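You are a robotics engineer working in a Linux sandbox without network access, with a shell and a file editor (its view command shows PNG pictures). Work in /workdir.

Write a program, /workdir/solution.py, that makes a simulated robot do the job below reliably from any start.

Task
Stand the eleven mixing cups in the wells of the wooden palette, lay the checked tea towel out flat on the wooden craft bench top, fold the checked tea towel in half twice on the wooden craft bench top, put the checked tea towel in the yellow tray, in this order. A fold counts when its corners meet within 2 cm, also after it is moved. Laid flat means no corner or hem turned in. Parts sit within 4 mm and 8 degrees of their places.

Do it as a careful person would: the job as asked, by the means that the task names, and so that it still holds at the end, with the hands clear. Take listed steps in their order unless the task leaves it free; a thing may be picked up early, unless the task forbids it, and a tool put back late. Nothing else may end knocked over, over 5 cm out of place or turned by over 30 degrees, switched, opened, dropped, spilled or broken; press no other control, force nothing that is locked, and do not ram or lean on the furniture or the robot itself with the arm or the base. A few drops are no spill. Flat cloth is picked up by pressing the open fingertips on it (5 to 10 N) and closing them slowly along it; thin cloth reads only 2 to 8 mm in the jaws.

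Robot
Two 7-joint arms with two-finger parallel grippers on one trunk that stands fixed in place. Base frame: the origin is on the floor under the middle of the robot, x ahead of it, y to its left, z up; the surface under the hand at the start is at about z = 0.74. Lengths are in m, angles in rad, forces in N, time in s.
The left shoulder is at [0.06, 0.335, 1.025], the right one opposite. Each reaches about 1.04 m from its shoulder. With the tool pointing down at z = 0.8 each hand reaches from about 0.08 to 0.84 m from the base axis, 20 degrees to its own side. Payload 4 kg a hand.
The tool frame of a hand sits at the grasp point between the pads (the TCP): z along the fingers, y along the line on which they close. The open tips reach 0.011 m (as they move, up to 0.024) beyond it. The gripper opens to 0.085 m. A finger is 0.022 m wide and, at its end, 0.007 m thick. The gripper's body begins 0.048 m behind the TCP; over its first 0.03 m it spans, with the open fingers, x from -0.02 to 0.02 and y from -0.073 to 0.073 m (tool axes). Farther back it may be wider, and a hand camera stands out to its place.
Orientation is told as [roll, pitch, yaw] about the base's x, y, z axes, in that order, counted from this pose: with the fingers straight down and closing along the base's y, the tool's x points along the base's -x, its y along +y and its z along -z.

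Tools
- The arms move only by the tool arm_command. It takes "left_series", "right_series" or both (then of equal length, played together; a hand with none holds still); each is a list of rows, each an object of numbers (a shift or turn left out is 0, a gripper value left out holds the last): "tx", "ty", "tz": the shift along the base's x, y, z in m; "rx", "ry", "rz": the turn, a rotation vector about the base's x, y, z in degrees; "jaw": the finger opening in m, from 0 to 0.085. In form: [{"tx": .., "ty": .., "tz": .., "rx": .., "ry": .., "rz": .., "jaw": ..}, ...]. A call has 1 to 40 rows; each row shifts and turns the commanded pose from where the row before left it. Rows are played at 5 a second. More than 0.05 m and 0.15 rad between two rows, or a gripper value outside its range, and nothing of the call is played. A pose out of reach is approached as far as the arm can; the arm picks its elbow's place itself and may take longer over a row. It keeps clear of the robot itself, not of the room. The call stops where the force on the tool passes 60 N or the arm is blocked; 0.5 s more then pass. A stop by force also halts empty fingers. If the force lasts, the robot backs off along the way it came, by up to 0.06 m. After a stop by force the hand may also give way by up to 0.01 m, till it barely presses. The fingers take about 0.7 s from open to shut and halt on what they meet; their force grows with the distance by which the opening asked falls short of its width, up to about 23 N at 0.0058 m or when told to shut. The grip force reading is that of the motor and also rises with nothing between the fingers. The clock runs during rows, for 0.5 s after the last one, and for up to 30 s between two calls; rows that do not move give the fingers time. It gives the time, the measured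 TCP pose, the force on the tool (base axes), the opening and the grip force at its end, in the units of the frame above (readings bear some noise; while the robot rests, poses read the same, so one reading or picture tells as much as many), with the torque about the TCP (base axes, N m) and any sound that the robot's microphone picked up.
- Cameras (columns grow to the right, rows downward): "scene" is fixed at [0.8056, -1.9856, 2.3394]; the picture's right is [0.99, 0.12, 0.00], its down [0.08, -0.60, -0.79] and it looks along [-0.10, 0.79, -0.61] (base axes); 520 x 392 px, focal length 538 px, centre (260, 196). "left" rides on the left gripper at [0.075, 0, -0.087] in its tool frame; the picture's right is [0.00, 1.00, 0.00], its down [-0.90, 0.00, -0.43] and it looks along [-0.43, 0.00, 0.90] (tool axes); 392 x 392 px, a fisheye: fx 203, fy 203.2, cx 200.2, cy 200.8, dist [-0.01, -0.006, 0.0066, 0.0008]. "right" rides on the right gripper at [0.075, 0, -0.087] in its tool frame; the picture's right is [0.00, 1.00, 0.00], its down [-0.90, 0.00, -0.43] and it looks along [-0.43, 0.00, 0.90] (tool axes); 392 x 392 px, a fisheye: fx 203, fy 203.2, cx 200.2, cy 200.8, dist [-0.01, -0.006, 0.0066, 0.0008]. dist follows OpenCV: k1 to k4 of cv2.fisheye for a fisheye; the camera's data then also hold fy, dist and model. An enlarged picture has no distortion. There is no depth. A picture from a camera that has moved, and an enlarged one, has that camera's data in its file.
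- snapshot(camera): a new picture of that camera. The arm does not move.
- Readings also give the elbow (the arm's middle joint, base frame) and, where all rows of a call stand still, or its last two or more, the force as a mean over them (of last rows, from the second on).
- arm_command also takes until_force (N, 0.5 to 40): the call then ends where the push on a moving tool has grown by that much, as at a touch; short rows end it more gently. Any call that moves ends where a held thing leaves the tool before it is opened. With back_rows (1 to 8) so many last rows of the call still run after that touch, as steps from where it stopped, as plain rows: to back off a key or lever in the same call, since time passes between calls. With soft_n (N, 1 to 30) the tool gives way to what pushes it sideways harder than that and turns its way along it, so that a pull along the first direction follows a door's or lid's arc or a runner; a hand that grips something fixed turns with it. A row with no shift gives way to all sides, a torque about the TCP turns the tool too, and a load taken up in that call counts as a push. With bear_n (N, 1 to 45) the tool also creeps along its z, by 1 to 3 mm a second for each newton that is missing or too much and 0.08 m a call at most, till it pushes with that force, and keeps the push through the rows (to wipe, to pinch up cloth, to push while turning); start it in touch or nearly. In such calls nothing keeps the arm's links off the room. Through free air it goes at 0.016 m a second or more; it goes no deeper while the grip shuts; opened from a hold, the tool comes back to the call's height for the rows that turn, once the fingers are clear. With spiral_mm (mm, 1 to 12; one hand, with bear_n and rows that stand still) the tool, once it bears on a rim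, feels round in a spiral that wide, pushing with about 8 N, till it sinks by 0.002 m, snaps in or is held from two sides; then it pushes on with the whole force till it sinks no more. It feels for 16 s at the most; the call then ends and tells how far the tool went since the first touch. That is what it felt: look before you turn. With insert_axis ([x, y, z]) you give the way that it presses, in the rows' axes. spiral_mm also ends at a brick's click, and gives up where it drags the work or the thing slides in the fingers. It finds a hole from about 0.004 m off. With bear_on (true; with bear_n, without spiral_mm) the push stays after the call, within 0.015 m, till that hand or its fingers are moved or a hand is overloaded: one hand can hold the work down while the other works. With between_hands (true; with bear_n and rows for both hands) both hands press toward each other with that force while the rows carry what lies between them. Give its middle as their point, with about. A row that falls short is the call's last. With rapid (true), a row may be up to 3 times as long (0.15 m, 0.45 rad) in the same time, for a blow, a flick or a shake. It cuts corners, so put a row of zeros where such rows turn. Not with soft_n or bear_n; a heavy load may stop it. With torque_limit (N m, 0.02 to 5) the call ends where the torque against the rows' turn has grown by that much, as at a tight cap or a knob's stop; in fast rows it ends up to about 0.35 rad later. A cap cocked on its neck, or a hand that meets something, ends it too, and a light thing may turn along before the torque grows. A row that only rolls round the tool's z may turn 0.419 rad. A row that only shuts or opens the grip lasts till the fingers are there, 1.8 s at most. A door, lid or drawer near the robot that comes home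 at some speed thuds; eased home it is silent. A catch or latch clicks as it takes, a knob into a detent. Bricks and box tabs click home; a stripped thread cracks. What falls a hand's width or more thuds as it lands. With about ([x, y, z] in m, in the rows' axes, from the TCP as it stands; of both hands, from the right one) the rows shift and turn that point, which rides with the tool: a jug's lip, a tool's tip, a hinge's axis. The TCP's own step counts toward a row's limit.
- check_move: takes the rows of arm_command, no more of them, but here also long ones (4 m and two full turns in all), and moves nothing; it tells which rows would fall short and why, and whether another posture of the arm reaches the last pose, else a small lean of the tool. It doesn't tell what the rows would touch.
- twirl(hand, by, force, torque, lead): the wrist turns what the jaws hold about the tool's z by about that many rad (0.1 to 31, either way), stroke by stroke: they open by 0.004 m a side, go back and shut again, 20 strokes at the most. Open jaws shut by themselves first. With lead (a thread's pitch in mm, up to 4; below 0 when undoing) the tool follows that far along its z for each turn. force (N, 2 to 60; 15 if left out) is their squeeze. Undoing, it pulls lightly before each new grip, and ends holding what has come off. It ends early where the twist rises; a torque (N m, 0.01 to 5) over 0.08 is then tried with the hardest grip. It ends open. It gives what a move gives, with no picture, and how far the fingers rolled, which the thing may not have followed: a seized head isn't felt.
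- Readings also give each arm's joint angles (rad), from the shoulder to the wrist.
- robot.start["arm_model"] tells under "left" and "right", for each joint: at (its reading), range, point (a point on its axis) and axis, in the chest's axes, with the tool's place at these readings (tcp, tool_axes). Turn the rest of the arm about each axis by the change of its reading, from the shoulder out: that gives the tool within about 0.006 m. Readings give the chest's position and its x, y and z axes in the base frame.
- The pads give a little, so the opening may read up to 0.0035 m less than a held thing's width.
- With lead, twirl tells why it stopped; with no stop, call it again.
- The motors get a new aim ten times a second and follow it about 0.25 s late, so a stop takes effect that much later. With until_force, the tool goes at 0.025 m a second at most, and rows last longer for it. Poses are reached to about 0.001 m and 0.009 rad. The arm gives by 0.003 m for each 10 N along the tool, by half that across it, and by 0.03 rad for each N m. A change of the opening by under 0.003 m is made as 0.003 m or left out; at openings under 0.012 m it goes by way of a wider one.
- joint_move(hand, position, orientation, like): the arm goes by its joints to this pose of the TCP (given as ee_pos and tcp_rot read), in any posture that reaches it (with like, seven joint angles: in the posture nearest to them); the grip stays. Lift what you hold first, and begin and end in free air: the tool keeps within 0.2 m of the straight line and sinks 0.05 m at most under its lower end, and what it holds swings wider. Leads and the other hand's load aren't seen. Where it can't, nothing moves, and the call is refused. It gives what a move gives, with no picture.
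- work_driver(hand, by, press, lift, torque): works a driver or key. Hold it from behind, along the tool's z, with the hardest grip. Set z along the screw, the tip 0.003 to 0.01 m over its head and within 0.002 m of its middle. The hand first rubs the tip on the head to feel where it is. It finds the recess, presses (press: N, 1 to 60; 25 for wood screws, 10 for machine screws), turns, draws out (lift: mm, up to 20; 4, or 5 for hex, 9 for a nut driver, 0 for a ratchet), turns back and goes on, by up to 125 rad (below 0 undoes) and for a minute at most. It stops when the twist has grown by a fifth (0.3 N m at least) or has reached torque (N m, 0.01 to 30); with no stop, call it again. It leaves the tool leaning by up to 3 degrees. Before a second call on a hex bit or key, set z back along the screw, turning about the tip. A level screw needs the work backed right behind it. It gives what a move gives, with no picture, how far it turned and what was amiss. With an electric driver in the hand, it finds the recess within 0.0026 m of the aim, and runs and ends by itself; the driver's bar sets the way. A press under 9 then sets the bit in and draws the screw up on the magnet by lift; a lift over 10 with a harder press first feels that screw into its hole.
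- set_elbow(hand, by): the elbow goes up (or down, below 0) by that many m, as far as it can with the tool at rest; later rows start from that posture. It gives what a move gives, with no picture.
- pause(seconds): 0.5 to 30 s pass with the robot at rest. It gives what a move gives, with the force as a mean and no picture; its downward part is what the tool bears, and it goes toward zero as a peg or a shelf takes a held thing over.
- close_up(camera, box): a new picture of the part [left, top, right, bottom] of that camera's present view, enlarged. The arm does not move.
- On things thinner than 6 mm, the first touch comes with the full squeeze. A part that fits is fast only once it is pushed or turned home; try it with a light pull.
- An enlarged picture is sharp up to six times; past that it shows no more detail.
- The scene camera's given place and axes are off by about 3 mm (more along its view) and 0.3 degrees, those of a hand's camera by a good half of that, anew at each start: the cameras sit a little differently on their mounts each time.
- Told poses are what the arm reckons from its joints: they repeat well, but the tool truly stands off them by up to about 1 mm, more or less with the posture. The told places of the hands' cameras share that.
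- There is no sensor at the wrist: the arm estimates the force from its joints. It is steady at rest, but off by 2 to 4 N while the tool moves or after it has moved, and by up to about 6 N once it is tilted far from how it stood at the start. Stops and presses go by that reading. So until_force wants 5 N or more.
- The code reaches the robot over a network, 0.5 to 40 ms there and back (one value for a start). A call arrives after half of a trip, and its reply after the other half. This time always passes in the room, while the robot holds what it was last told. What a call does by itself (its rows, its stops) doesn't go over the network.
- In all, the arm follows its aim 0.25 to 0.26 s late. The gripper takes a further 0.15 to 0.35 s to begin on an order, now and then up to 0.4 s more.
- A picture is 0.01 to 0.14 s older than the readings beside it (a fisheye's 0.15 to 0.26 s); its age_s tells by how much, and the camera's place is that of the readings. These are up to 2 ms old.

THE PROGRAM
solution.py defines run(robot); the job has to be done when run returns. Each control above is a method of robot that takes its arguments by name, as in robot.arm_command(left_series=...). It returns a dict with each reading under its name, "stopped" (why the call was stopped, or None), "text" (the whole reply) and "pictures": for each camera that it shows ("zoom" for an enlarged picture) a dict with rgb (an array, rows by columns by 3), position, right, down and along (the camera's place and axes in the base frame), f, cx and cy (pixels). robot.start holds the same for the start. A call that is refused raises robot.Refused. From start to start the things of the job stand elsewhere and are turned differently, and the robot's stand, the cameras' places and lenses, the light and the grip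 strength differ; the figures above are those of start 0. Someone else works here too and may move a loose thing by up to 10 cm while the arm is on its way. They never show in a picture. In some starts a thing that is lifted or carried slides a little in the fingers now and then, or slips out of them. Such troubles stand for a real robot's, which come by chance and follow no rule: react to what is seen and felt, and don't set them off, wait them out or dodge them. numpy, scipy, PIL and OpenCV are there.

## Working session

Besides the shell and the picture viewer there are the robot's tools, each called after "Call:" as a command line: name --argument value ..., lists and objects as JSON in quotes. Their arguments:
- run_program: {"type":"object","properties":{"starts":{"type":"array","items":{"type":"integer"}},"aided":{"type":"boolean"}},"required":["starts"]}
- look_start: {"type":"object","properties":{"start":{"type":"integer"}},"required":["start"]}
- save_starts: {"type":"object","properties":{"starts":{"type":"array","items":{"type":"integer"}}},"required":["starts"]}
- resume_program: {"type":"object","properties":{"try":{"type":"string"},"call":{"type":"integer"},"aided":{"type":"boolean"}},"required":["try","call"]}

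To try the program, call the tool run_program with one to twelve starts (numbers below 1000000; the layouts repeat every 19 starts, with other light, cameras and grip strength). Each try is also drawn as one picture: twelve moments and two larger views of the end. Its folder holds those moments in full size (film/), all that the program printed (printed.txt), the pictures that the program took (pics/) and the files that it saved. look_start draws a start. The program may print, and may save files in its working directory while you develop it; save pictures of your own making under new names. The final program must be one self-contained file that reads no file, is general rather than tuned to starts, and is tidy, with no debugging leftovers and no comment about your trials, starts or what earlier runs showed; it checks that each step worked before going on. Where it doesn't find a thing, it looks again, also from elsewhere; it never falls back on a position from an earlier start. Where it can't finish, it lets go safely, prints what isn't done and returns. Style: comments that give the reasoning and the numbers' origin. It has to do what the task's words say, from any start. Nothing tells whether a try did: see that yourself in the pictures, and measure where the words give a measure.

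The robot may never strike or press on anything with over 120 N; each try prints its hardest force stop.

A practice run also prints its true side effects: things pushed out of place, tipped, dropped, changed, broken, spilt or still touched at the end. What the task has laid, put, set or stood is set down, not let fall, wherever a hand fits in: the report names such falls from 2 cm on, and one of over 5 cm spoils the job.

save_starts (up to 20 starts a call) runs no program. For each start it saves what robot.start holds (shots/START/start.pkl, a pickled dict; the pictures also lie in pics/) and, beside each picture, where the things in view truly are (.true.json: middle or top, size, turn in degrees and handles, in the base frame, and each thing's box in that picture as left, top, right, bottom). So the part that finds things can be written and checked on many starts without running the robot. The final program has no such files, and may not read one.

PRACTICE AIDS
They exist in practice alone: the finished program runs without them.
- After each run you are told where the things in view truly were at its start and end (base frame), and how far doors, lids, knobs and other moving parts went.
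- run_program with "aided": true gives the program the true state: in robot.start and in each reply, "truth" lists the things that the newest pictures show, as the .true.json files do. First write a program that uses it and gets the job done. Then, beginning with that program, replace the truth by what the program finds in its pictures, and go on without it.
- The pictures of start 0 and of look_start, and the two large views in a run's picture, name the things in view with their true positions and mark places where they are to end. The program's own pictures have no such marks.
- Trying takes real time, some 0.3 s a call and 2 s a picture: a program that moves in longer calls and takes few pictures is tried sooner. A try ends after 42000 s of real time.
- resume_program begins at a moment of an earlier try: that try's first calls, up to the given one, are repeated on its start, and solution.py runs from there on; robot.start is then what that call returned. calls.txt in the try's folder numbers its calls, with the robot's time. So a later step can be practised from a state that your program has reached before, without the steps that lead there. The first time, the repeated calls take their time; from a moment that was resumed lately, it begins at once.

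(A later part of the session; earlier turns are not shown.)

```bash
cd /workdir && cat src/p7*.py
```

```text
# ----------------------------------------------------------------------------------------
# Handling the towel
# ----------------------------------------------------------------------------------------

PINCH_FORCE = 9       # the upper end of the 5 to 10 N that flat cloth wants
PLEAT_OPENING = 0.04  # a narrower pinch raises too little cloth, a wider one bunches it
CORNER_INSET = 0.035  # a corner pinched within 2.5 cm of its point may stay creased for good
LEAST_SPAN = 0.21     # at 0.185 m the two cameras touch
LEAST_CLEARANCE = 0.015
HEM_FLAP = 0.052      # from the hem to the inner finger; the outer one is just on the cloth


@dataclass
class Lane:
    """The free strip of bench between the board and the tray."""
    edge_x: float
    right_y: float
    tray: Rectangle

    @property
    def left_y(self):
        return self.tray.corners[:, 1].min()

    @property
    def middle(self):
        return np.array([self.place(TOWEL_LENGTH)[0], (self.right_y + self.left_y) / 2])

    def place(self, depth):
        """Where the flat towel's centre belongs if it measures `depth` along x: clear of the
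        bench's edge and the robot, within reach of upright hands, and next to the board."""
        spare = (TOWEL_LENGTH - depth) / 4
        return np.array([max(self.edge_x + 0.025, 0.36) + spare + depth / 2,
                         self.right_y + 0.04 + TOWEL_LENGTH / 2])

    def has_room(self, point):
        """Whether a finger can come down here, on the bench or in the tray."""
        in_lane = self.right_y + 0.01 < point[1] < self.left_y + 0.1 and point[0] > self.edge_x + 0.008
        from_tray = self.tray.outside(point)
        return from_tray < -0.018 or (in_lane and from_tray > 0.015)


@dataclass
class Grip:
    """Where a hand pinches up a pleat."""
    hand: str
    point: np.ndarray
    along: np.ndarray   # the pleat's direction; the cloth hangs straight if it faces the other hand
    inward: np.ndarray  # from the hem into the cloth; zero where there is no hem to go by
    opening: float
    flap: float = 0.0   # the cloth between the hem and the inner finger
    heading: float = None  # if the hand is to keep it; else it turns to face the other hand
    lean: int = 0       # towards the heading, as far as the reach allows
    top: float = 0.0    # how high the cloth may be piled there
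    step: float = 0.0   # how much higher the inner finger stands than the outer one
    travel: tuple = (0.0, 0.0)  # how far it is to slide, for which it needs reach too

    @classmethod
    def on_hem(cls, hand, hem_point, along, cloth_point, opening, flap):
        """One finger behind the other as seen from the hem."""
        inward = np.sign(cross(along, cloth_point - hem_point)) * direction(bearing(along) + 90)
        return cls(hand, hem_point + (flap - opening / 2) * inward, along, inward, opening, flap)

    @classmethod
    def on_tip(cls, hand, tip, inward, depth=0.055, opening=0.055):
        """Crosswise, this far in from a tip. Wide open, it takes hold of any number of layers."""
        return cls(hand, tip.point + depth * inward, inward, np.zeros(2), opening, top=0.1 * depth)

    @classmethod
    def on_corner(cls, hand, corner, inset):
        if not corner.real:
            return cls.on_tip(hand, corner, corner.inward, 0.05)
        along, across = corner.hems
        return cls.on_hem(hand, corner.point + inset * along, along, corner.point + across,
                          PLEAT_OPENING, HEM_FLAP)

    def fingers(self):
        """Where the two open tips come down."""
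        out = (self.opening + FINGER_THICKNESS) / 2 * direction(bearing(self.along) + 90)
        return self.point + [out, -out]

    def headings(self):
        """The heading for pinching, and the one that turns the pleat to the other hand. The
        camera goes on the inner side unless the wrist's range of 175 degrees forbids it."""
        if self.heading is not None:
            return self.heading, self.heading
        for flip in (0, 180):
            facing = (flip - 90) * SIDE[self.hand]
            heading = wrap(bearing(self.along) + flip, facing)
            if abs(heading - azimuth(self.hand, self.point)) < 155:
                break
        return heading, facing

    def pose(self, height):
        """With the open tips this high over the bench. Both tips must press alike, so the hand
        may lean only about the line on which they close."""
        heading = self.headings()[0]
        roll = Rotation.from_rotvec(np.arctan2(self.step, self.opening) * np.cross(at_height(self.inward, 0), UP))
        for lean in sorted(range(-30, 35, 5), key=lambda lean: abs(lean - self.lean)):
            z = BENCH_Z + height + self.step / 2 + FINGER_WIDTH / 2 * abs(direction(lean)[1])
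            axes = roll.as_matrix() @ tool_axes(tool_pose(np.zeros(3), heading, lean))
            pose = pose_of(at_height(self.point, z) - tip_length(self.opening) * axes[:, 2], axes, heading)
            if in_reach(self.hand, pose) and in_reach(self.hand, shifted(pose, *self.travel)):
                return pose
        raise Trouble(f"the {self.hand} hand cannot pinch at {np.round(self.point, 2)}")


class Ridge:
    """A pleat right across the towel, which both hands move as one piece and lay along a way."""

    def __init__(self, grips, way):
        self.grips, self.way = grips, way
        self.middle = (grips[0].point + grips[1].point) / 2
        # It turns square to the way; in doubt so that the left hand comes to the left.
        angle = wrap(bearing(grips[0].point - grips[1].point), 90)
        self.turn = wrap(bearing(way) + 90, 90 + 0.7 * (angle - 90), 180) - angle

    def pose(self, grip, middle, height, tilt=0.0, turned=1.0):
        """At a station: the middle between the fingertips, their height, how far the crest is
        tilted forwards, and how much of the turn is made."""
        turn = Rotation.from_euler("z", turned * self.turn, degrees=True)
        roll = Rotation.from_rotvec(tilt * np.cross(UP, at_height(self.way, 0)), degrees=True)
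        axes = (roll * turn).as_matrix() @ tool_axes(tool_pose(np.zeros(3), grip.heading, grip.lean))
        corner = FINGER_WIDTH / 2 * abs(axes[2, 0])
        tip = at_height(middle, BENCH_Z + height + corner) + turn.apply(at_height(grip.point - self.middle, 0))
        return pose_of(tip - axes @ SHUT_TIP, axes, grip.heading + turned * self.turn)

    def paths(self, stations):
        return {grip.hand: [self.pose(grip, *station) for station in stations] for grip in self.grips}

    def can_follow(self, stations):
        """The last joint ends at 175 degrees, and it must spin where the wrist is nearly straight."""
        for station in stations:
            poses = {grip.hand: self.pose(grip, *station) for grip in self.grips}
            bends, twists = np.transpose([wrist_angles(hand, pose) for hand, pose in poses.items()])
            if bends.min() < 10 or np.abs(twists).max() > 155 or clearance(poses) < LEAST_CLEARANCE \
                    or not all(in_reach(hand, pose) for hand, pose in poses.items()):
                return False
        return True


class ClothHands:
    """What the hands can do with the towel."""

    def __init__(self, eyes, lane):
        self.eyes, self.arms, self.lane = eyes, eyes.arms, lane
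        self.held = {}
        self.track = lane.middle[1]  # the y between the hands while they hold the towel spread
        self.drawn = None  # the way in which it was drawn out, if one hand put it down last

    def rest(self, hand):
        self.arms.move({hand: resting_pose(hand, -90 * SIDE[hand])}, rapid=True)

    def look(self, spot=None, height=0.43, z=CLOTH_Z):
        """A sharp top view of the whole towel, which is searched for if it is not at the spot.
        The right camera is the calibrated one, but only the left one gets over the tray."""
        lane = self.lane
        search = [lane.middle, lane.tray.centre, lane.middle - [0, 0.3], lane.middle + [0.2, 0]]
        spot = search.pop(0) if spot is None else spot
        for centred in (False, True):
            view = None
            while view is None:
                hand = "left" if spot[1] > lane.left_y - 0.05 else "right"
                hand = OTHER[hand] if hand in self.held else hand
                poses = {hand: viewing_pose(hand, spot, height, -90 * SIDE[hand])}
                if not self.held:
                    poses[OTHER[hand]] = resting_pose(OTHER[hand], 90 * SIDE[hand])
                self.arms.move(poses, jaw=JAW_MAX, rapid=True)
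                pictures = [self.eyes.snapshot(hand)]
                try:
                    view = TowelView(pictures, (lane.edge_x - 0.02, spot[1] - 0.4),
                                     (1.0, spot[1] + 0.4), lane.edge_x)
                except OutOfSight:
                    if self.held or not search:
                        raise
                    spot = search.pop(0)
            low, high = view.edge.min(axis=0) - 0.025, view.edge.max(axis=0) + 0.025
            if self.held or centred or not view.cut_off.any():
                break
            spot = (low + high + view.edge[view.cut_off].mean(axis=0)) / 3
        pictures += self.eyes.tiles(hand, low, high, z)
        view = TowelView(pictures, low, high, lane.edge_x, z)
        dev_towel(view, pictures, lane)  # DEV
        return view

    def glance(self, hand, spot):
        """A top view of the towel around a spot, from where the hand is."""
        low, high, z = spot - 0.08, spot + 0.08, CLOTH_Z + LAYER
        pictures = [self.eyes.close_up(hand, low, high, z)]
        view = TowelView(pictures, low, high, self.lane.edge_x, z)
        dump('glance', pictures=pictures, low=low, high=high, edge_x=self.lane.edge_x); DEV['n'] -= 1; show('glance', view, [(view.edge, (255, 0, 0))])  # DEV
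        return view

    def can_pinch(self, grips, onward=None):
        """Whether the hands can take these grips, and go on along paths."""
        try:
            paths = {grip.hand: [grip.pose(0.09), grip.pose(0.0)] for grip in grips}
        except Trouble:
            return False
        poses = {hand: self.arms.aim[hand] for hand in self.held}
        poses.update({hand: path[-1] for hand, path in paths.items()})
        if len(poses) == 2 and clearance(poses) < LEAST_CLEARANCE:
            return False
        for hand, path in (onward or {}).items():
            paths[hand] += path
        fingers = np.vstack([grip.fingers() for grip in grips])
        return all(map(self.lane.has_room, fingers)) and self.arms.can_move(paths)

    def approach(self, grips):
        self.arms.move({grip.hand: grip.pose(0.09) for grip in grips}, rapid=True,
                       jaw={grip.hand: grip.opening for grip in grips})
        self.arms.move({grip.hand: [grip.pose(grip.top + height) for height in (0.025, 0.012, 0.005)]
                        for grip in grips})

    def slide(self, grips, *shifts):
        """Press the open tips on the cloth and slide it: it clings to them better than to the
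        bench. Each of the shifts holds one vector for each grip, counted from its start."""
        self.approach(grips)
        hands = [grip.hand for grip in grips]
        self.arms.set_jaws(hands, *[grips[0].opening] * 3, bear_n=6)
        self.arms.move({hand: [shifted(self.arms.aim[hand], *shift) for shift in path]
                        for hand, *path in zip(hands, *shifts)}, step=0.015, bear_n=6)
        log('slid', [self.arms.force(h) for h in hands])  # DEV
        self.arms.shift(hands, z=0.08)

    def press_tip(self, corner):
        """Stroke the shut fingers outwards over a corner whose tip stands up, and press it down."""
        hand = "left" if corner.point[1] > self.lane.middle[1] else "right"
        grip = Grip(hand, corner.point + 0.032 * corner.inward, direction(bearing(corner.inward) + 90),
                    np.zeros(2), 0.0, travel=-0.024 * corner.inward)
        log('== press', corner.point)  # DEV
        self.rest(OTHER[hand])
        if self.can_pinch([grip]):
            self.approach([grip])
            self.arms.shift([hand], *grip.travel, step=0.006)
            self.arms.set_jaws([hand], 0, 0, 0, bear_n=6)
            log('pressed', self.arms.force(hand), self.tip(hand))  # DEV
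            self.arms.shift([hand], z=0.08)

    def gather(self, grips, gap):
        """Press the open tips on the cloth and shut them slowly to a gap. At a hem the hand moves
        inward as they shut, so that the inner finger stands still and pins the towel where it lies."""
        arms = self.arms
        self.approach(grips)
        steps = round((max(grip.opening for grip in grips) - gap) / 0.005)
        pressing = 6 + round(max(grip.top for grip in grips) / 0.003)  # it creeps 3 mm a row
        series = {}
        for grip in grips:
            widths = np.linspace(grip.opening, gap, steps + 1)[1:]
            # A row without any shift would wait a second for the fingers.
            shift = at_height(grip.inward * (grip.opening - gap) / 2 / steps, -0.0001)
            closing = [dict(zip(ROW_KEYS, shift.tolist()), jaw=width) for width in widths.tolist()]
            series[f"{grip.hand}_series"] = [{"jaw": grip.opening}] * pressing + closing + [{"jaw": gap}] * 3
        stopped = arms.call("arm_command", **series, bear_n=PINCH_FORCE)["stopped"]
        for grip in grips:
            arms.resync(grip.hand)
        log('pinched', [(g.hand, g.point, arms.opening(g.hand), arms.force(g.hand), arms.aim[g.hand][2]) for g in grips])  # DEV
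        if stopped:
            self.let_go(grip.hand for grip in grips)
            raise Slipped(stopped)

    def pinch(self, grips):
        """Take up a pleat with each grip."""
        arms = self.arms
        self.gather(grips, 0.0)
        self.held.update({grip.hand: grip for grip in grips})
        if grips[0].step: both_shots(arms, 'shut')  # DEV
        self.check_hold(0.0013)
        arms.shift([grip.hand for grip in grips], z=0.02, step=0.011)
        log('  lifted', [arms.opening(g.hand) for g in grips])  # DEV
        self.check_hold(0.0013)
        self.drawn = np.zeros(2)

    def check_hold(self, least=0.0005):
        """A full pleat keeps the jaws 1.5 mm or more apart; empty, they read 0."""
        for hand in self.held:
            if self.arms.opening(hand) < least:
                raise Slipped(f"the {hand} hand holds no cloth")

    def let_go(self, hands):
        hands = list(hands)
        self.arms.set_jaws(hands, 0.055)
        for hand in hands:
            self.held.pop(hand, None)
        self.arms.shift(hands, z=0.08, step=0.025)

    def holding_pose(self, hand, xy, height):
        return reaching_pose(hand, at_height(xy, BENCH_Z + height), self.held[hand].headings()[1], SHUT_TIP)

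    def side_by_side(self, span, *stations):
        """Paths of both hands, a span apart, through stations given as (x, height)."""
        return {hand: [self.holding_pose(hand, (x, self.track + SIDE[hand] * span / 2), height)
                       for x, height in stations] for hand in HANDS}

    def plan_ridge(self, ends, opening, way, stations, left_flip):
        """How to hold a ridge at its two ends: with the hands as upright as they can be if they
        are to take it through the stations without touching each other. A hand's flip is 1 with
        its camera towards the other hand, else -1."""
        for leans in sorted(itertools.product(range(0, 40, 10), repeat=2), key=np.linalg.norm):
            for order, *flips in itertools.product((1, -1), [left_flip], (1, -1)):
                grips = []
                for hand, point, lean, flip in zip(HANDS, ends[::order], leans, flips):
                    along = flip * unit(np.mean(ends, axis=0) - point)
                    heading = wrap(bearing(along), azimuth(hand, point))
                    grips.append(Grip(hand, point, along, np.zeros(2), opening,
                                      heading=heading, lean=flip * lean))
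                ridge = Ridge(grips, way)
                if ridge.can_follow([(ridge.middle, 0, 0, 0), *stations]) \
                        and self.can_pinch(grips, ridge.paths(stations)):
                    log('  ridge', [(g.hand, g.point, round(g.heading), g.lean) for g in grips])  # DEV
                    return ridge
        raise Trouble("the two hands find no room on the towel")

    def clamp(self, ridge, stations):
        """Take a fold by its faces. The stations lead from above it down to the bench in front
        of it, on till it lies between the fingers, and on while they shut."""
        arms, opening = self.arms, ridge.grips[0].opening
        arms.move(ridge.paths(stations[:1]), jaw=opening, rapid=True)
        arms.move(ridge.paths(stations[1:-2]), step=0.008)
        hand_shot(arms, 'left', 'in', (110, 150, 290, 330)); log_towel('in')  # DEV
        for station, width in zip(stations[-2:], (0.6 * opening, 0.2 * opening)):
            arms.move(ridge.paths([station]), jaw=width)
        arms.set_jaws(HANDS, 0, 0)
        self.held = {grip.hand: grip for grip in ridge.grips}
        hand_shot(arms, 'left', 'shut', (110, 150, 290, 330)); log('clamped', [(arms.opening(h), arms.force(h)) for h in HANDS]); log_towel('shut')  # DEV
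        self.check_hold(0.0013)

    def carry(self, paths):
        self.arms.move(paths, step=0.02)
        log('  tips', [self.tip(h) for h in self.held], [self.arms.opening(h) for h in self.held]); log_towel('carried')  # DEV
        self.check_hold()

    def leave(self, way, rise=0.025):
        """Open the jaws a little and draw the hands off along a way, so that what they held tips over that way."""
        self.arms.set_jaws(HANDS, 0.03)
        self.held = {}
        self.arms.move({hand: [shifted(self.arms.aim[hand], *ahead * way, up)
                               for ahead, up in ((0.04, rise), (0.06, 0.09))] for hand in HANDS}, step=0.015)

    def tip(self, hand):
        pose = self.arms.pose(hand)
        return pose[:3] + tool_axes(pose) @ SHUT_TIP

    def span(self):
        return np.linalg.norm(self.tip("left") - self.tip("right"))

    def diagonal(self, hand):
        """The far and the near end of a hand's longest way across the lane."""
        side, y = SIDE[hand], self.lane.middle[1]
        return np.array([[0.74, y - 0.13 * side], [max(self.lane.edge_x + 0.03, 0.33), y + 0.22 * side]])

    def trail(self, hand):
        """Let the towel hang from one hand, so that a corner is lowest, and draw it across the
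        lane on a shallow slope: friction rolls that corner out flat. Returns the way drawn."""
        start, end = self.diagonal(hand)
        clear = TOWEL_DIAGONAL + 0.01
        self.arms.move({hand: [self.holding_pose(hand, self.lane.middle, 0.3),
                               self.holding_pose(hand, start, clear)]})
        log_towel('hang')  # DEV
        self.arms.move({hand: [self.holding_pose(hand, start, clear - 0.06),
                               self.holding_pose(hand, (start + end) / 2, 0.28),
                               self.holding_pose(hand, end, 0.13)]}, step=0.035)
        self.check_hold()
        return start, end

    def put_down(self, hand):
        """Draw the towel out on the bench at its full length, and let go."""
        far, near = self.diagonal(hand)
        self.arms.move({hand: [self.holding_pose(hand, near, 0.34),
                               self.holding_pose(hand, far + 0.1 * (near - far), 0.03)]})
        self.let_go([hand])
        self.drawn = unit(far - near)

    def hang(self, way, span):
        """Lift the towel clear with both hands, at the place from which it will be laid. The
        hands swing into line about their middle, so that they keep their distance."""
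        middle = self.lane.middle[0]
        top = (middle - 0.24 if way > 0 else middle + 0.27, TOWEL_LENGTH)
        paths = self.side_by_side(span, (middle, 0.25), top)
        halfway = {hand: (self.arms.aim[hand] + paths[hand][0]) / 2 for hand in HANDS}
        apart = (halfway["left"] - halfway["right"])[:3]
        for hand in HANDS:
            paths[hand].insert(0, shifted(halfway[hand], *SIDE[hand] * (span * unit(apart) - apart) / 2))
        self.arms.move(paths)
        self.check_hold()

    def stretch(self, way):
        """Hang the towel and draw it taut; returns a span at which it is just slack again."""
        self.hang(way, max(self.span() - 0.015, LEAST_SPAN))
        more = (TOWEL_DIAGONAL - self.span()) / 2
        self.arms.move({hand: self.holding_pose(hand, self.tip(hand)[:2] + [0, SIDE[hand] * more], TOWEL_LENGTH)
                        for hand in HANDS}, step=0.005, until_force=6)
        log('  stretched', self.span(), self.arms.force('left'), self.arms.force('right')); log_towel()  # DEV
        self.check_hold()
        return max(self.span() - 0.012, LEAST_SPAN)

    def draw_over_edge(self, span, depth):
        """Let the lower hem hang 4 cm below the bench top and draw it up over the near edge,
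        which catches and opens a tip that is tucked under too tightly to roll out."""
        edge, low = self.lane.edge_x, depth - HEM_FLAP - 0.045
        out = (edge - 0.028, low + 0.07)
        drawing = self.side_by_side(span, out, (out[0], low), (edge + 0.035, low), (edge + 0.15, low + 0.01))
        if self.arms.can_move(drawing):
            log('== edge')  # DEV
            self.arms.move(self.side_by_side(span, out), step=0.02)
            self.check_hold()
            self.arms.move(drawing, step=0.01)

    def lay(self, way, span, depth, end):
        """Lay down the towel, which hangs `depth` low, while the hands move to x = `end`: away
        from the robot (way 1) or towards it (way -1)."""
        start, _, z = self.tip("left")
        if all(grip.flap for grip in self.held.values()):  # going back a little spreads the flap
            last = [(end + way * 0.02, 0.028), (end + way * 0.01, 0.012), (end - way * 0.008, 0.004)]
        else:  # a corner may dangle under a hand, and is not to be creased
            last = [(end - way * 0.03, 0.03), (end, 0.018)]
        self.arms.move(self.side_by_side(span, (start, min(depth - 0.02, z - BENCH_Z)), *last), step=0.03)
        log_towel('laid')  # DEV
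        self.check_hold()
        self.let_go(HANDS)
```

```bash
cd /workdir && cat src/p8*.py src/p9*.py
```

```text
# ----------------------------------------------------------------------------------------
# Spreading and folding
# ----------------------------------------------------------------------------------------

SMOOTHING = 0.07  # rolls out a hem that is tucked under by half of that
FOLD_DRAG = 0.10  # how much further the hands go than the hanging halves are long
HANG_Y = -0.10    # further right, raised hands cannot stand one behind the other
PLEAT_HEIGHT = 0.4 * PLEAT_OPENING
PACKET_SIZE = (TOWEL_LENGTH / 2, TOWEL_WIDTH / 2)
FLAT_MISFIT = 0.18  # at a corner; one with its very tip turned in has 0.28 or more
TIME_LIMIT = 2400   # s; the job takes about 850 s, and folding afresh 350 s more


def lies_flat(view, misfit):
    """Whether all of the towel shows, each corner has its pattern and each hem its full length."""
    if not view.is_open:
        return False
    points = np.array([corner.point for corner in view.outer_corners])
    sides = np.sort(np.linalg.norm(np.roll(points, -1, axis=0) - points, axis=1))
    short = np.max(np.repeat([TOWEL_WIDTH, TOWEL_LENGTH], 2) - sides)
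    log('sides', view.share, sides, [round(corner.misfit, 2) for corner in view.outer_corners])  # DEV
    return short < misfit / 20 and max(corner.misfit for corner in view.outer_corners) < misfit


def first_in_reach(hands, options):
    """The first set of grips that the hands can take."""
    return next(filter(hands.can_pinch, options), None)


def hem_grips(hem):
    """The ways to take a hem's ends with the arms uncrossed. For a hem that runs away from the
    robot, the arm on its side of the lane has the most room at the near end."""
    chord, middle = hem.ends[0].point - hem.ends[1].point, hem.ends[0].point + hem.ends[1].point
    order = 1 if chord[1] - 0.3 * np.sign(middle[1]) * chord[0] > 0 else -1
    # A short stretch ends before the corner, so that its second end needs no inset.
    insets = CORNER_INSET, np.clip(hem.length - CORNER_INSET - LEAST_SPAN, 0, CORNER_INSET)
    for step in (order, -order):
        grips = [Grip.on_corner(*hold) for hold in zip(HANDS, hem.ends[::step], insets[::step])]
        apart = grips[0].point - grips[1].point
        if apart[1] > -0.3 * hem.length and np.linalg.norm(apart) > LEAST_SPAN - 0.005:
            yield grips


def way_to_lay(grips):
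    """The way that leaves the same side of the towel up, so that the held hem falls forward."""
    left, right = grips
    return 1 if cross(left.point - right.point, left.inward + right.inward) > 0 else -1


def lay_by_hem(hands, hem, grips, over_edge=False):
    """Hung by one hem, the towel falls open, and it is then drawn on to the bench. All of it
    comes to lie flat but for the hem in the hands."""
    left, right = grips
    way = 1 if over_edge else way_to_lay(grips)
    span = max(np.linalg.norm(left.point - right.point) - 0.004, LEAST_SPAN)
    # Where the hands hold only a part of the hem, the rest needs room beyond its second end.
    rest_side = np.sign((hem.ends[1].point - hem.ends[0].point) @ (left.point - right.point))
    hands.track = hands.lane.place(TOWEL_WIDTH)[1] - rest_side * hem.flat * (TOWEL_LENGTH - hem.length) / 3
    log('== by hem', round(span,3), way, [(g.opening, g.flap) for g in grips])  # DEV
    hands.pinch(grips)
    if left.flap and right.flap:
        hands.hang(way, span)
    else:  # a crumpled end may hide any length of hem
        span = hands.stretch(way)
    depth = TOWEL_WIDTH if span > TOWEL_WIDTH - 0.02 else TOWEL_LENGTH
    if over_edge:
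        hands.draw_over_edge(span, depth)
    beyond = depth / 2 + SMOOTHING - max(left.flap, right.flap)
    hands.lay(way, span, depth, hands.lane.place(depth)[0] + way * beyond)


def lay_afresh(hands, view, misses, mendings):
    """Lay the towel by its best hem within reach, or after a miss by the next best; returns
    whether there is one. If it lay flat but for a corner, it goes over the bench's edge. A
    picture does not tell to which side a tip is turned in, so the sides take turns."""
    options = [(hem, grips) for hem in view.hems[misses % 3:] for grips in hem_grips(hem)]
    if view.is_open:
        options.sort(key=lambda option: (not view.is_whole(option[0]),
                                         way_to_lay(option[1]) != (-1) ** mendings))
    for hem, grips in options:
        if hands.can_pinch(grips):
            lay_by_hem(hands, hem, grips, view.is_open and view.is_whole(hem))
            return True
    return False


def smooth(hands, view, flat):
    """Slide a nearly flat towel by the hem that lies best, so that the opposite one trails and
    rolls out; unlike a pinch, this leaves no crease. Returns whether it could be done."""
    if view.share < 0.62:
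        return False
    for hem in view.hems:
        if not hem.flat or abs(hem.ends[0].hems[0][1]) < 0.9:
            continue
        breadth, depth = (TOWEL_LENGTH, TOWEL_WIDTH)[::1 if hem.length > 6.2 * CHECK else -1]
        along, across = hem.ends[0].hems
        square = np.array([[0, np.sign(along[1])], [np.sign(across[0]), 0]])
        goal = hands.lane.place(depth) - np.array([breadth, depth]) / 2 @ square
        if hem.length < breadth - 0.01:  # it must be laid again, which is easiest where it is
            goal[1] = hem.ends[0].point[1]
        pull = (hem.ends[0].point - goal) @ square[1]
        if flat and pull < 0:
            continue
        if not flat:
            goal -= max(SMOOTHING - 0.01 - pull, 0) * square[1]
        along = unit(hem.ends[1].point - hem.ends[0].point)
        turn = np.transpose([along, unit(across - across @ along * along)]) @ square
        grips = first_in_reach(hands, (
            [replace(grip, travel=goal + (grip.point - hem.ends[0].point) @ turn - grip.point)
             for grip in grips] for grips in hem_grips(hem)))
        if grips and goal[0] > hands.lane.edge_x:
            log('== smooth', round(hem.length/CHECK,1), goal - hem.ends[0].point)  # DEV
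            shifts = np.array([grip.travel for grip in grips])
            hands.slide(grips, shifts / 2 - 0.025 * square[0], shifts)
            return True
    return False


def take_heap(hands, view, misses):
    """By the tip that most likely is a corner, or after a miss by the next best."""
    def merit(tip):
        jut = tip.point - view.centre
        trailed = 0 if untouched else -jut @ hands.drawn
        return 0.3 * tip.real - 0.15 * tip.misfit + np.linalg.norm(jut) + trailed

    log('== unravel', misses)  # DEV
    # The heap as it was found hides its corners up to 6 cm in from its tips. A narrow pinch
    # takes only the top layer, so that the rest can fall open, but it may miss.
    untouched = hands.drawn is None
    opening = PLEAT_OPENING + 0.015 * (misses % 2)
    if not untouched and not misses: opening = dev_choice('tipw')  # DEV
    options = [[Grip.on_tip(hand, tip, unit(view.centre - tip.point), 0.09 if untouched else 0.05, opening)]
               for tip in sorted(view.corners, key=merit, reverse=True)
               for hand in (HANDS if tip.point[1] > view.centre[1] else HANDS[::-1])]
    grips = first_in_reach(hands, options[misses % 6 // 2 * 2:] + options)
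    if not grips:
        raise Trouble("no tip of the towel is within reach")
    hands.rest(OTHER[grips[0].hand])
    hands.pinch(grips)


def unravel(hands):
    """Make the towel in one hand show a hem. Its lowest point is a corner, and stretched
    between the hand and that corner it drops two more corners, with their hems. If it hangs
    too short for two hands, it is put down, to be taken by that corner next."""
    (first,) = hands.held
    start, end = hands.trail(first)
    try:
        tips = hands.look((start + end) / 2, 0.33).corners
    except OutOfSight:
        tips = []
    tips.sort(key=lambda tip: tip.point @ unit(end - start) - 0.05 * tip.real)
    options = [Grip.on_tip(OTHER[first], tip, tip.inward, 0.055 - 0.01 * tip.real) for tip in tips[:2]]
    grips = first_in_reach(hands, ([grip] for grip in options if np.linalg.norm(
        at_height(grip.point, BENCH_Z) - hands.tip(first)) > LEAST_SPAN))
    if grips:
        hands.pinch(grips)
        hands.track = hands.lane.middle[1]
        hands.lay(1, hands.stretch(1), TOWEL_WIDTH, hands.lane.middle[0] + 0.13)
    else:
        log('== short', len(tips))  # DEV
        hands.rest(OTHER[first])
        hands.put_down(first)


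def recover(hands):
    """After a failed step, free the hands. Returns whether the towel had to be put down."""
    for hand in sorted(hands.held, key=hands.arms.opening):
        if hands.arms.opening(hand) < 0.0005 or len(hands.held) == 2 or hands.tip(hand)[2] < BENCH_Z + 0.05:
            hands.let_go([hand])
    hanging = list(hands.held)
    for hand in hanging:
        hands.rest(OTHER[hand])
        hands.put_down(hand)
    for hand in filter(hands.arms.is_flipped, HANDS):
        log('FLIPPED', hand)  # DEV
        hands.arms.go_home(hand)
    return bool(hanging)


def spread(hands):
    """Get the towel flat and into its place, and return the view of it."""
    misses = slides = mendings = 0
    pressed = False
    while hands.arms.time < TIME_LIMIT and misses < 12:
        try:
            if recover(hands):
                misses = 0
            view = hands.look()
            raised = [corner for corner in view.corners
                      if corner.real and view.shortfall(corner.point) > 0.0045]
            if view.is_open and raised and not pressed:
                pressed = True
                for corner in raised:
                    hands.press_tip(corner)
                continue
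            # The very tip of a corner may keep a crease that no laying takes out.
            flat = lies_flat(view, FLAT_MISFIT + np.interp(mendings, [0, 5, 8], [0, 0.07, 0.2]))
            if flat:
                depth = sum(view.box.size) - view.box.leftward[1]
                if np.linalg.norm(view.centre - hands.lane.place(depth)) < 0.03 or slides > 2:
                    return view
            else: dev_budget()  # DEV
            slides += 1
            if (flat or slides <= 1 + view.is_open) and smooth(hands, view, flat):
                continue
            slides, pressed = 0, False
            if not lay_afresh(hands, view, misses, mendings):
                take_heap(hands, view, misses)
                unravel(hands)
            misses, mendings = 0, mendings + view.is_open
        except Trouble as trouble:
            report(trouble)
            misses += 1
    raise Trouble("the towel does not lie flat")


def fold_once(hands, sheet):
    """Lift the towel by the centre line across its length, so that the halves hang against each
    other, and lay them down together: no hem is touched, and the pinched ridge becomes the fold.
    The strip comes to lie from left to right, straight before the robot, where both arms reach
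    all of it."""
    inset, tilt, way = 0.04, 20, direction(0)
    ends = np.array([sheet.find((TOWEL_LENGTH / 2, across)) for across in (inset, TOWEL_WIDTH - inset)])
    line, hanging = ends.mean(axis=0), TOWEL_LENGTH / 2 - PLEAT_HEIGHT
    end = np.array([max(hands.lane.edge_x + 0.025, 0.37) + hanging,
                    max(hands.lane.right_y + TOWEL_WIDTH / 2 + 0.05, -0.025)])
    start = end - (hanging + FOLD_DRAG) * way
    log('== fold 1', round(sheet.view.box.angle), (1000 * (ends - sheet.view.box.centre) @ sheet.axes[0]).round())  # DEV
    lifting = [(line + (0.15 + 0.85 * share) * (start - line), hanging + 0.035, share * tilt, share)
               for share in np.linspace(0, 1, 5)]
    # The way sets out shallow, so that the hems are brushed backwards as they touch and do not buckle.
    laying = [(point, height, tilt) for point, height in (
        (start + 0.02 * way, hanging + 0.006), (start + 0.08 * way, hanging - 0.025),
        (end - 0.05 * way, 0.03), (end - 0.025 * way, 0.012), (end, 0.006))]
    ridge = hands.plan_ridge(ends, PLEAT_OPENING, way, lifting + laying, 1)
    hands.pinch(ridge.grips)
    hands.carry(ridge.paths(lifting))
    hands.carry(ridge.paths(laying))
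    hands.leave(way)
    # The half that hung behind lies on top. Counted from its other end, a hem's pattern is reversed.
    senses = [np.sign(direction(bearing(axis) + ridge.turn).sum()) for axis in sheet.axes]
    strip = replace(sheet, stripes=sheet.stripes * senses, size=sheet.size / (2, 1))
    return strip.seen_in(hands.look(end - (hanging - TOWEL_LENGTH / 4) * way, 0.35, CLOTH_Z + LAYER))


def fold_again(hands, strip):
    """Hang the strip by its right end, lay its tail towards the left and bring that end back on
    to it, so that the fold faces the tray. The gripped half thus keeps the same side up: turned
    over, the grips' creases would make its corners stand up."""
    (away, left), opening, reach = strip.axes, 0.05, dev_choice('reach')
    corners = np.array([strip.view.corner_facing(out, -left) for out in (-away, away)])
    pins = corners + np.outer([dev_choice('inset2'), -0.03], away) + reach * left
    log('== fold 2', corners, pins)  # DEV
    # A pinch from above would squeeze the lower layer out. So the inner fingers pin both layers,
    # and the outer ones start on the bare bench and sweep both hems up against them. That works
    # only upright, but at the far end the layers are joined, and that hand leans to make room.
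    grips = [Grip(hand, pin - opening / 2 * left, away, left, opening,
                  heading=bearing(away) + turn, lean=lean, step=0.0015)
             for hand, pin, turn, lean in zip(HANDS, pins, (-180, 0), (0, -10))]

    def paths(points, *stations):
        """Through (leftward shift, height). High up, the near hand leans clear of the far arm."""
        return {grip.hand: [replace(grip, point=point + shift * left, opening=0.0, step=0.0,
                                    lean=grip.lean or -90 * height).pose(height)
                            for shift, height in stations] for grip, point in zip(grips, points)}

    hanging, half = TOWEL_WIDTH - reach, TOWEL_WIDTH / 2 - reach
    start = pins + (HANG_Y - pins[0, 1]) * left
    lifting = paths(start, (0.0, 0.1), (0.0, hanging + 0.025))
    laying = paths(start, (0.02, hanging + 0.004), (0.08, hanging - 0.03), (0.25, half), (0.18, half - 0.01))
    if not hands.can_pinch(grips, {hand: lifting[hand] + laying[hand] for hand in HANDS}):
        raise Trouble("the two hands find no room on the strip")
    hands.pinch(grips)
    hands.carry(lifting)
    both_shots(hands.arms, 'hang')  # DEV
    hands.carry(laying)
    tail = np.array([hands.glance(hand, spot).corner_facing(out, -left)
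                     for hand, spot, out in zip(HANDS, start + 0.05 * left, (-away, away))])
    moved = (tail - corners) @ strip.axes.T
    moved[1, 0] = moved[0, 0]  # the hands keep their distance
    log('tail', tail, moved)  # DEV
    hands.carry(paths(pins + moved @ strip.axes, (0.035, 0.055), (0.0, 0.014)))
    both_shots(hands.arms, 'over')  # DEV
    hands.let_go(HANDS)
    hands.arms.settle(); both_shots(hands.arms, 'left')  # DEV
    packet = replace(strip, size=strip.size / (1, 2))
    return packet.seen_in(hands.look(tail.mean(axis=0) + TOWEL_WIDTH / 4 * left, 0.3, CLOTH_Z + 3 * LAYER))


def put_in_tray(hands, view):
    """Take the folded towel by its last fold and draw it low over the rim of the tray, which
    stands next to it: if it hung, its inner layers could slide out. That fold is a loop 2 cm
    high, and tilted fingers get under it and over it, where a pinch would shift the layers."""
    way, extent = view.box.leftward
    edge, tilt, opening = view.box.centre + extent / 2 * way, 35, 0.03
    log('== carry')  # DEV
    cosine, sine = direction(tilt)

    def wedge(depth, width, height=0.0):
        """The station with the upper fingertips this far in from the edge, the lower ones on the bench."""
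        return edge - (depth - width / 2 * cosine) * way, height + (FINGER_THICKNESS + width / 2) * sine, tilt

    depth = dev_choice('depth3')
    taking = [wedge(0.012, opening, 0.06), wedge(0.012, opening),
              *(wedge(depth, share * opening) for share in (1.0, 0.65, 0.3))]
    end = hands.lane.tray.centre + (PACKET_SIZE[1] / 2 - 0.02) * way
    # Upright hands slacken the upper layers, which then ride on the lowest one.
    drawing = [(taking[-1][0], 0.016, 0), (edge, 0.05, 0), (end - 0.08 * way, 0.05, -5),
               (end - 0.02 * way, 0.03, -15), (end, 0.019, -15)]
    ends = edge + (PACKET_SIZE[0] / 2 - 0.033) * np.outer([1, -1], direction(bearing(way) - 90))
    ridge = hands.plan_ridge(ends, opening, way, taking + drawing, -1)
    hands.clamp(ridge, taking)
    hands.carry(ridge.paths(drawing[:3])); hand_shot(hands.arms, 'left', 'over', (70, 100, 330, 360)); drawing = drawing[3:]  # DEV
    hands.carry(ridge.paths(drawing))
    hands.leave(way)
# ----------------------------------------------------------------------------------------
# The job
# ----------------------------------------------------------------------------------------

STEPS = STAND, SPREAD, FOLD, PUT_AWAY = ("stand the cups in the wells", "lay the towel out flat",
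                                         "fold the towel twice", "put the towel in the tray")
LANE_WIDTH = TOWEL_LENGTH + 0.12  # at first there may be as little as 0.26 m
CORNER_GAP = 0.0175  # the 2 cm allowed, less the error of measuring it


class TowelJob:
    """The tray is slid aside to make room for the flat towel, and put back afterwards."""

    def __init__(self, eyes, board, edge_x, done):
        self.eyes, self.done = eyes, done
        eyes.arms.move({"right": resting_pose("right", 90)}, rapid=True)
        tray, _ = find_tray(eyes)
        self.lane = Lane(edge_x, board.corners[:, 1].max(), tray)
        self.hands = ClothHands(eyes, self.lane)
        self.tray_home = tray
        left_y = max(self.lane.right_y + LANE_WIDTH, TOWEL_WIDTH / 2 + 0.04)
        spare = max(left_y + TRAY_SIZE[1] / 2 - tray.centre[1], 0)
        self.tray_aside = Rectangle(tray.centre + [0, spare], 0.0, TRAY_SIZE)

    def may_start_afresh(self):
        return self.eyes.arms.time < TIME_LIMIT - 500

    def move_tray(self, goal):
        recover(self.hands)
        self.hands.rest("right")
        tray, _ = find_tray(self.eyes, self.lane.tray.centre)
        self.lane.tray = slide_tray(self.eyes, tray, goal)

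    def check_folds(self, packet):
        """A fold that is amiss cannot be mended. Only if there is no time to spread the towel
        afresh is it put away as it is."""
        self.done.discard(FOLD)
        log('RESULT est', round(1000 * packet.corner_gap(), 1))  # DEV
        if packet.fills_its_size() and packet.corner_gap() < CORNER_GAP:
            self.done.add(FOLD)
        elif self.may_start_afresh():
            raise Trouble("the corners of the folded towel do not meet")

    def check_in_tray(self, packet):
        tray = self.lane.tray
        packet = packet.seen_in(self.hands.look(tray.centre, 0.3, TRAY_FLOOR_Z + 4 * LAYER))
        log('in tray by', tray.outside(packet.view.edge).max())  # DEV
        self.check_folds(packet)
        if tray.outside(packet.view.edge).max() > 0:
            raise Trouble("the towel is not all in the tray")

    def put_away(self, packet):
        view = packet.view
        beside = [view.box.centre[0], view.edge[:, 1].max() + 0.09 + TRAY_SIZE[1] / 2]
        self.move_tray(Rectangle(np.array(beside), 0.0, TRAY_SIZE))
        for _ in range(3):
            view = self.hands.look(view.centre, 0.3, CLOTH_Z + 3 * LAYER)
            self.check_folds(packet.seen_in(view))
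            try:
                put_in_tray(self.hands, view)
                break
            except Slipped as trouble:
                report(trouble)
                recover(self.hands)
        self.check_in_tray(packet)
        self.move_tray(self.tray_home)
        self.check_in_tray(packet)
        self.done.add(PUT_AWAY)

    def attempt(self):
        self.done -= {SPREAD, FOLD}
        self.move_tray(self.tray_aside)
        view = spread(self.hands)
        log('FLAT')  # DEV
        if lies_flat(view, FLAT_MISFIT + 0.07):
            self.done.add(SPREAD)
        strip = fold_once(self.hands, TopLayer.of_flat(view))
        if not strip.fills_its_size():
            raise Trouble("the corners of the first fold do not meet")
        packet = fold_again(self.hands, strip)
        self.check_folds(packet)
        self.put_away(packet)

    def do(self):
        for _ in range(10):
            try:
                self.attempt()
                return
            except Trouble as trouble:
                if not self.may_start_afresh():
                    print(f"Leaving the towel, because {trouble}.")
                    break
                report(trouble)
        self.done.discard(FOLD)
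        self.move_tray(self.tray_home)


def withdraw(arms):
    """Set down whatever a hand may still hold, let go and clear the bench."""
    for hand in HANDS:
        try:
            if arms.opening(hand) > 0.0005 and arms.readings[f"{hand}_gripper_force"] > 5:
                height = arms.aim[hand][2] - BENCH_Z - tip_length(0.0)
                arms.shift([hand], z=0.01 - height, until_force=8)
                arms.set_jaws([hand], arms.opening(hand) + 0.012)
            arms.shift([hand], z=max(BENCH_Z + 0.2 - arms.aim[hand][2], 0.0))
        except Trouble as trouble:
            print(f"The {hand} hand stays where it is, because {trouble}.")


def run(robot):
    eyes = Eyes(Arms(robot))
    done = set()
    try:
        for hand in reversed(HANDS):
            eyes.arms.go_home(hand)
            eyes.balance(hand)
        eyes.arms.move({"left": resting_pose("left")}, rapid=True)
        cups = CupJob(eyes)
        cups.do()
        dev_cups_result(eyes, cups)  # DEV
        done.add(STAND)
        towel = TowelJob(eyes, cups.board, cups.edge_x, done)
        DEV['towel'] = towel  # DEV
        towel.do()
        towel.hands.rest("left")
        done.discard(STAND)
        cups.do()  # the swinging towel may have brushed one
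        dev_cups_result(eyes, cups)  # DEV
        done.add(STAND)
    except Trouble as trouble:
        print(f"Stopping, because {trouble}.")
        log('STOP', trouble)  # DEV
        withdraw(eyes.arms)
    for step in STEPS:
        print(f"{'Done' if step in done else 'NOT done'}: {step}.")
```

```bash
cd /workdir && cat src/p0*.py src/p1*.py
```

```text
"""Stand eleven mixing cups in a palette, then spread, fold and put away a tea towel.

Everything is found with the two hand cameras: the scene camera stands somewhere else at
each start and may see next to nothing. Their pictures are projected onto level planes of
known height, which gives metric top views without any depth.

Lengths are in m, forces in N and angles in degrees, unless a comment says otherwise.
"""
import itertools
from dataclasses import dataclass, replace
from functools import cached_property

import cv2
import numpy as np
from scipy import ndimage
from scipy.optimize import least_squares, minimize
from scipy.spatial.transform import Rotation

HANDS = ("left", "right")
SIDE = {"left": 1, "right": -1}
OTHER = {"left": "right", "right": "left"}
UP = np.array([0.0, 0.0, 1.0])
BENCH_Z = 0.74  # from the robot's data sheet


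class Trouble(Exception):
    """A step did not go as planned; the caller may look again and retry."""


class Slipped(Trouble):
    """What a hand held has left its fingers."""


class OutOfSight(Trouble):
    """A picture does not show what it was taken for."""


def report(trouble):
    print(f"Trying again, because {trouble}.")
    log('TROUBLE', trouble)  # DEV


def unit(vector):
    vector = np.asarray(vector, float)
    return vector / max(np.linalg.norm(vector), 1e-12)


def direction(angle):
    """The level unit vector at this angle from the base's x."""
    return np.array([np.cos(np.radians(angle)), np.sin(np.radians(angle))])


def bearing(vector):
    return float(np.degrees(np.arctan2(vector[1], vector[0])))


def wrap(angle, about=0.0, period=360.0):
    """The equivalent of an angle that lies nearest to `about`."""
    return about + (angle - about + period / 2) % period - period / 2


def cross(a, b):
    return a[0] * b[1] - a[1] * b[0]


def at_height(xy, z):
    xy = np.asarray(xy, float)[..., :2]
    return np.concatenate([xy, np.full(xy.shape[:-1] + (1,), z)], axis=-1)


def climb(score, start, steps):
    """The parameters near `start` at which a score is highest; `steps` are the first strides."""
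    simplex = np.vstack([np.zeros(len(steps)), np.eye(len(steps))])
    best = minimize(lambda x: -score(start + x * steps), simplex[0], method="Nelder-Mead",
                    options={"initial_simplex": simplex, "xatol": 0.03, "fatol": 1.0})
    return start + best.x * steps
# ----------------------------------------------------------------------------------------
# Arms
#
# A pose is [x, y, z, heading, lean about x, lean about y] of the TCP. With no lean the
# fingers point down, the camera sits towards the heading and the jaws close across it.
# The heading is never wrapped, so a path cannot wind the wrist the wrong way round.
# ----------------------------------------------------------------------------------------

SHOULDER = {hand: np.array([0.06, 0.335 * SIDE[hand], 1.025]) for hand in HANDS}
UPPER_ARM, FOREARM, WRIST_TO_TCP = 0.421, 0.314, 0.310  # between the arm model's joints
WRIST_SPANS = 0.265, 0.722  # shoulder to wrist; the elbow's range allows 0.244 to 0.735
FINGER_WIDTH, FINGER_THICKNESS, JAW_MAX = 0.022, 0.007, 0.085
CAMERA_IN_TOOL = np.array([0.075, 0.0, -0.087])
ROW_KEYS = ("tx", "ty", "tz", "rx", "ry", "rz")
ROW_SHIFT, ROW_TURN, CALL_ROWS = 0.04, 8.3, 40  # inside arm_command's limits


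def tip_length(opening):
    """How far the fingertips reach beyond the TCP: they swing on an arc, fitted to the
    data sheet's 0.024 m when shut and 0.011 m when open."""
    return 0.024 - 0.055 + np.sqrt(0.055 ** 2 - (opening / 2 - 0.007) ** 2)


SHUT_TIP = (0.0, 0.0, tip_length(0.0))


def tool_axes(pose):
    lean = Rotation.from_rotvec([pose[4], pose[5], 0.0], degrees=True)
    turn = Rotation.from_euler("z", pose[3], degrees=True)
    return (lean * turn).as_matrix() @ np.diag([1.0, -1.0, -1.0])


def tool_pose(point, heading, lean=0.0, towards=None, offset=(0.0, 0.0, 0.0)):
    """The pose that puts `offset` (tool frame) at `point`, with the fingers swung by `lean`
    from straight down towards a bearing (by default the heading)."""
    x, y = lean * direction(heading if towards is None else towards)
    pose = np.array([0.0, 0.0, 0.0, heading, y, -x])
    pose[:3] = np.asarray(point, float) - tool_axes(pose) @ np.asarray(offset, float)
    return pose


def pose_of(position, axes, near_heading):
    """The pose that has these tool axes."""
    up = -axes[:, 2]
    lean = unit([-up[1], up[0], 0.0]) * np.arccos(np.clip(up[2], -1.0, 1.0))
    heading = bearing(Rotation.from_rotvec(-lean).apply(axes[:, 0]))
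    return np.array([*position, wrap(heading, near_heading), *np.degrees(lean[:2])])


def shifted(pose, x=0.0, y=0.0, z=0.0):
    return pose + np.array([x, y, z, 0.0, 0.0, 0.0])


def azimuth(hand, point):
    """The heading at which the last joint is in the middle of its range."""
    return bearing(np.asarray(point)[:2] - SHOULDER[hand][:2])


def wrist_offset(hand, pose):
    return pose[:3] - WRIST_TO_TCP * tool_axes(pose)[:, 2] - SHOULDER[hand]


def elbow_offset(wrist):
    """Where the elbow is when it points upward; both as seen from the shoulder."""
    span, along = np.linalg.norm(wrist), unit(wrist)
    cosine = min((UPPER_ARM ** 2 + span ** 2 - FOREARM ** 2) / (2 * UPPER_ARM * span), 1.0)
    return UPPER_ARM * (cosine * along + np.sqrt(1 - cosine ** 2) * unit(UP - along[2] * along))


def wrist_angles(hand, pose):
    """With the elbow up: how far the wrist is bent, and how far its last joint is turned."""
    wrist = wrist_offset(hand, pose)
    x, y, z = unit(wrist - elbow_offset(wrist)) @ tool_axes(pose)
    return bearing((z, np.hypot(x, y))), wrap(bearing((x, y)), pose[3] - azimuth(hand, pose))


def in_reach(hand, pose):
    """Whether elbow and wrist stay short of their ends; the wrist's is at 117 degrees."""
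    span = np.linalg.norm(wrist_offset(hand, pose))
    return WRIST_SPANS[0] < span < WRIST_SPANS[1] and wrist_angles(hand, pose)[0] < 109


def clearance(poses):
    """The gap between the two arms, whose own guard lets the cameras touch. Each arm is a
    chain of balls of 0.045 m radius; the one for the camera reaches 0.095 m from the axis."""
    balls = []
    for hand, pose in poses.items():
        wrist = wrist_offset(hand, pose)
        palm, camera = pose[:3] + [[0.0, 0.0, -0.05], [0.05, 0.0, -0.1]] @ tool_axes(pose).T
        joints = [palm, SHOULDER[hand] + wrist, SHOULDER[hand] + elbow_offset(wrist), SHOULDER[hand]]
        balls.append(np.vstack([camera, *(np.linspace(a, b, 12) for a, b in zip(joints, joints[1:]))]))
    return np.linalg.norm(balls[0][:, None] - balls[1], axis=-1).min() - 2 * 0.045


def drawn_in(hand, pose):
    """The nearest pose that the elbow's range allows: the straight way between two poses in
    reach may leave it."""
    wrist = wrist_offset(hand, pose)
    return shifted(pose, *(unit(wrist) * np.clip(np.linalg.norm(wrist), *WRIST_SPANS) - wrist))


def reaching_pose(hand, point, heading, offset):
    """A pose in free air, leaning away from the shoulder no more than the reach demands."""
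    for lean in sorted(range(-40, 65, 5), key=abs):
        pose = tool_pose(point, heading, lean, azimuth(hand, point), offset)
        if in_reach(hand, pose):
            return pose
    raise Trouble(f"the {hand} hand cannot reach {np.round(point, 2)}")


class Arms:
    """Absolute moves on top of arm_command's relative rows."""

    def __init__(self, robot):
        self.robot = robot
        self.readings = robot.start
        self.aim = {}      # the commanded pose, which the robot does not tell
        self.samples = {}  # how many readings that estimate rests on
        self.still = True
        if "t" not in self.readings: self.readings = robot.pause(seconds=0.5)  # DEV
        for hand in HANDS:
            self.resync(hand, 0.0)

    def call(self, control, **arguments):
        try:
            reply = getattr(self.robot, control)(**arguments)
        except self.robot.Refused as refusal:
            raise Trouble(f"{control} was refused: {refusal}") from refusal
        if "t" in reply:
            self.readings, self.still = reply, control == "pause"
        dev_call(control, arguments, reply)  # DEV
        return reply

    @property
    def time(self):
        return self.readings["t"]

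    def opening(self, hand):
        return self.readings[f"{hand}_gripper_width"]

    def force(self, hand):
        return np.array(self.readings[f"{hand}_wrist_force"])

    def pose(self, hand, near_heading=None):
        """The measured pose."""
        told = Rotation.from_euler("xyz", self.readings[f"{hand}_tcp_rot"]).as_matrix()
        return pose_of(self.readings[f"{hand}_ee_pos"], told @ np.diag([-1.0, 1.0, -1.0]),
                       self.aim[hand][3] if near_heading is None else near_heading)

    def resync(self, hand, near_heading=None):
        self.aim[hand] = self.pose(hand, near_heading)
        self.samples[hand] = 0

    def rows(self, paths, shift, turn):
        """Rows through the hands' waypoints, in step, and the pose that each row aims at."""
        aims = {hand: [self.aim[hand]] for hand in paths}
        for waypoints in zip(*(np.atleast_2d(path) for path in paths.values())):
            legs = [goal - aims[hand][-1] for hand, goal in zip(paths, waypoints)]
            need = max(max(np.linalg.norm(leg[:3]) / shift,
                           (abs(leg[3]) + np.linalg.norm(leg[4:])) / turn) for leg in legs)
            for hand, goal in zip(paths, waypoints):
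                poses = np.linspace(aims[hand][-1], goal, int(need) + 2)[1:]
                aims[hand].extend(drawn_in(hand, pose) for pose in poses)
        rows = {hand: [] for hand in paths}
        for hand, poses in aims.items():
            for a, b in zip(poses, poses[1:]):
                swing = Rotation.from_matrix(tool_axes(b) @ tool_axes(a).T)
                values = [*(b - a)[:3], *swing.as_rotvec(degrees=True)]
                rows[hand].append(dict(zip(ROW_KEYS, map(float, values))))
        return rows, aims

    def can_move(self, paths):
        rows, _ = self.rows(paths, 0.3, 45.0)
        reply = self.call("check_move", **{f"{hand}_series": rows[hand] for hand in paths})
        return not any("would fall short" in key for key in reply)

    def move(self, paths, jaw=(), step=ROW_SHIFT, rapid=False, **options):
        """Take each hand through its waypoints. Returns False if until_force ended the
        move, and raises Trouble if anything else kept a hand from arriving."""
        # Rapid rows turn no faster than others, since that would swing the elbow out.
        rows, aims = self.rows(paths, 2.5 * step if rapid else step, ROW_TURN)
        if rapid:
            options["rapid"] = True
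            for hand in paths:
                self.raise_elbow(hand)
        for hand in paths:
            widths = jaw.get(hand, ()) if isinstance(jaw, dict) else jaw
            for row, width in zip(rows[hand], np.atleast_1d(widths)):
                row["jaw"] = float(width)
        for first in range(0, len(next(iter(rows.values()))), CALL_ROWS):
            part = {f"{hand}_series": rows[hand][first:first + CALL_ROWS] for hand in paths}
            reply = self.call("arm_command", **part, **options)
            why = reply["stopped"] or next((f"{key}: {reply[key]}" for key in reply
                                            if "out of reach" in key), None)
            if why:
                for hand in paths:
                    passed = np.array(aims[hand][first:first + CALL_ROWS + 1])[:, 3]
                    self.resync(hand, (passed.min() + passed.max()) / 2)
                if "as much as was asked" in why:
                    return False
                raise (Slipped if "left the tool" in why else Trouble)(why)
        for hand in paths:
            if "bear_n" in options:  # the tool has crept off the path
                self.samples[hand] = 0
            # Readings scatter by 1 mm about the commanded pose, so they are averaged.
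            goal = aims[hand][-1]
            self.samples[hand] = min(self.samples[hand] + 1, 6)
            self.aim[hand] = goal + (self.pose(hand, goal[3]) - goal) / self.samples[hand]
        return True

    def raise_elbow(self, hand):
        """The elbow drifts as the arm picks its own posture, and a wall may stand 0.2 m beside it."""
        upright = SHOULDER[hand] + elbow_offset(wrist_offset(hand, self.pose(hand)))
        if np.linalg.norm(self.readings[f"{hand}_elbow"] - upright) > 0.08:
            log('  elbow', hand, self.readings[f"{hand}_elbow"] - upright)  # DEV
            self.call("set_elbow", hand=hand, by=0.1)

    def shift(self, hands, x=0.0, y=0.0, z=0.0, **options):
        return self.move({hand: shifted(self.aim[hand], x, y, z) for hand in hands}, **options)

    def set_jaws(self, hands, *widths, **options):
        """One standing row for each of the widths."""
        rows = [{"jaw": float(width)} for width in widths]
        reply = self.call("arm_command", **{f"{hand}_series": rows for hand in hands}, **options)
        if options or reply["stopped"]:
            for hand in hands:
                self.resync(hand)

    def settle(self):
        """Pictures are 0.25 s old, and that long before a move ends the hand is still under way."""
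        if not self.still:
            self.call("pause", seconds=0.7)

    def is_flipped(self, hand):
        """Whether the wrist has bent through straight, which turns its range round."""
        return np.cos(self.readings[f"{hand}_joint angles"][4]) < -0.5

    def go_home(self, hand):
        """Into a known posture, elbow up and every rolling joint near the middle of its
        range: the arms may start with the wrist wound almost to either of its ends."""
        self.call("joint_move", hand=hand, position=[0.42, 0.335 * SIDE[hand], 1.08],
                  orientation=[0.0, 0.0, np.pi], like=[0.0, 0.2, 0.0, 1.6, 0.0, 1.3, 0.0])
        self.resync(hand, 0.0)
```

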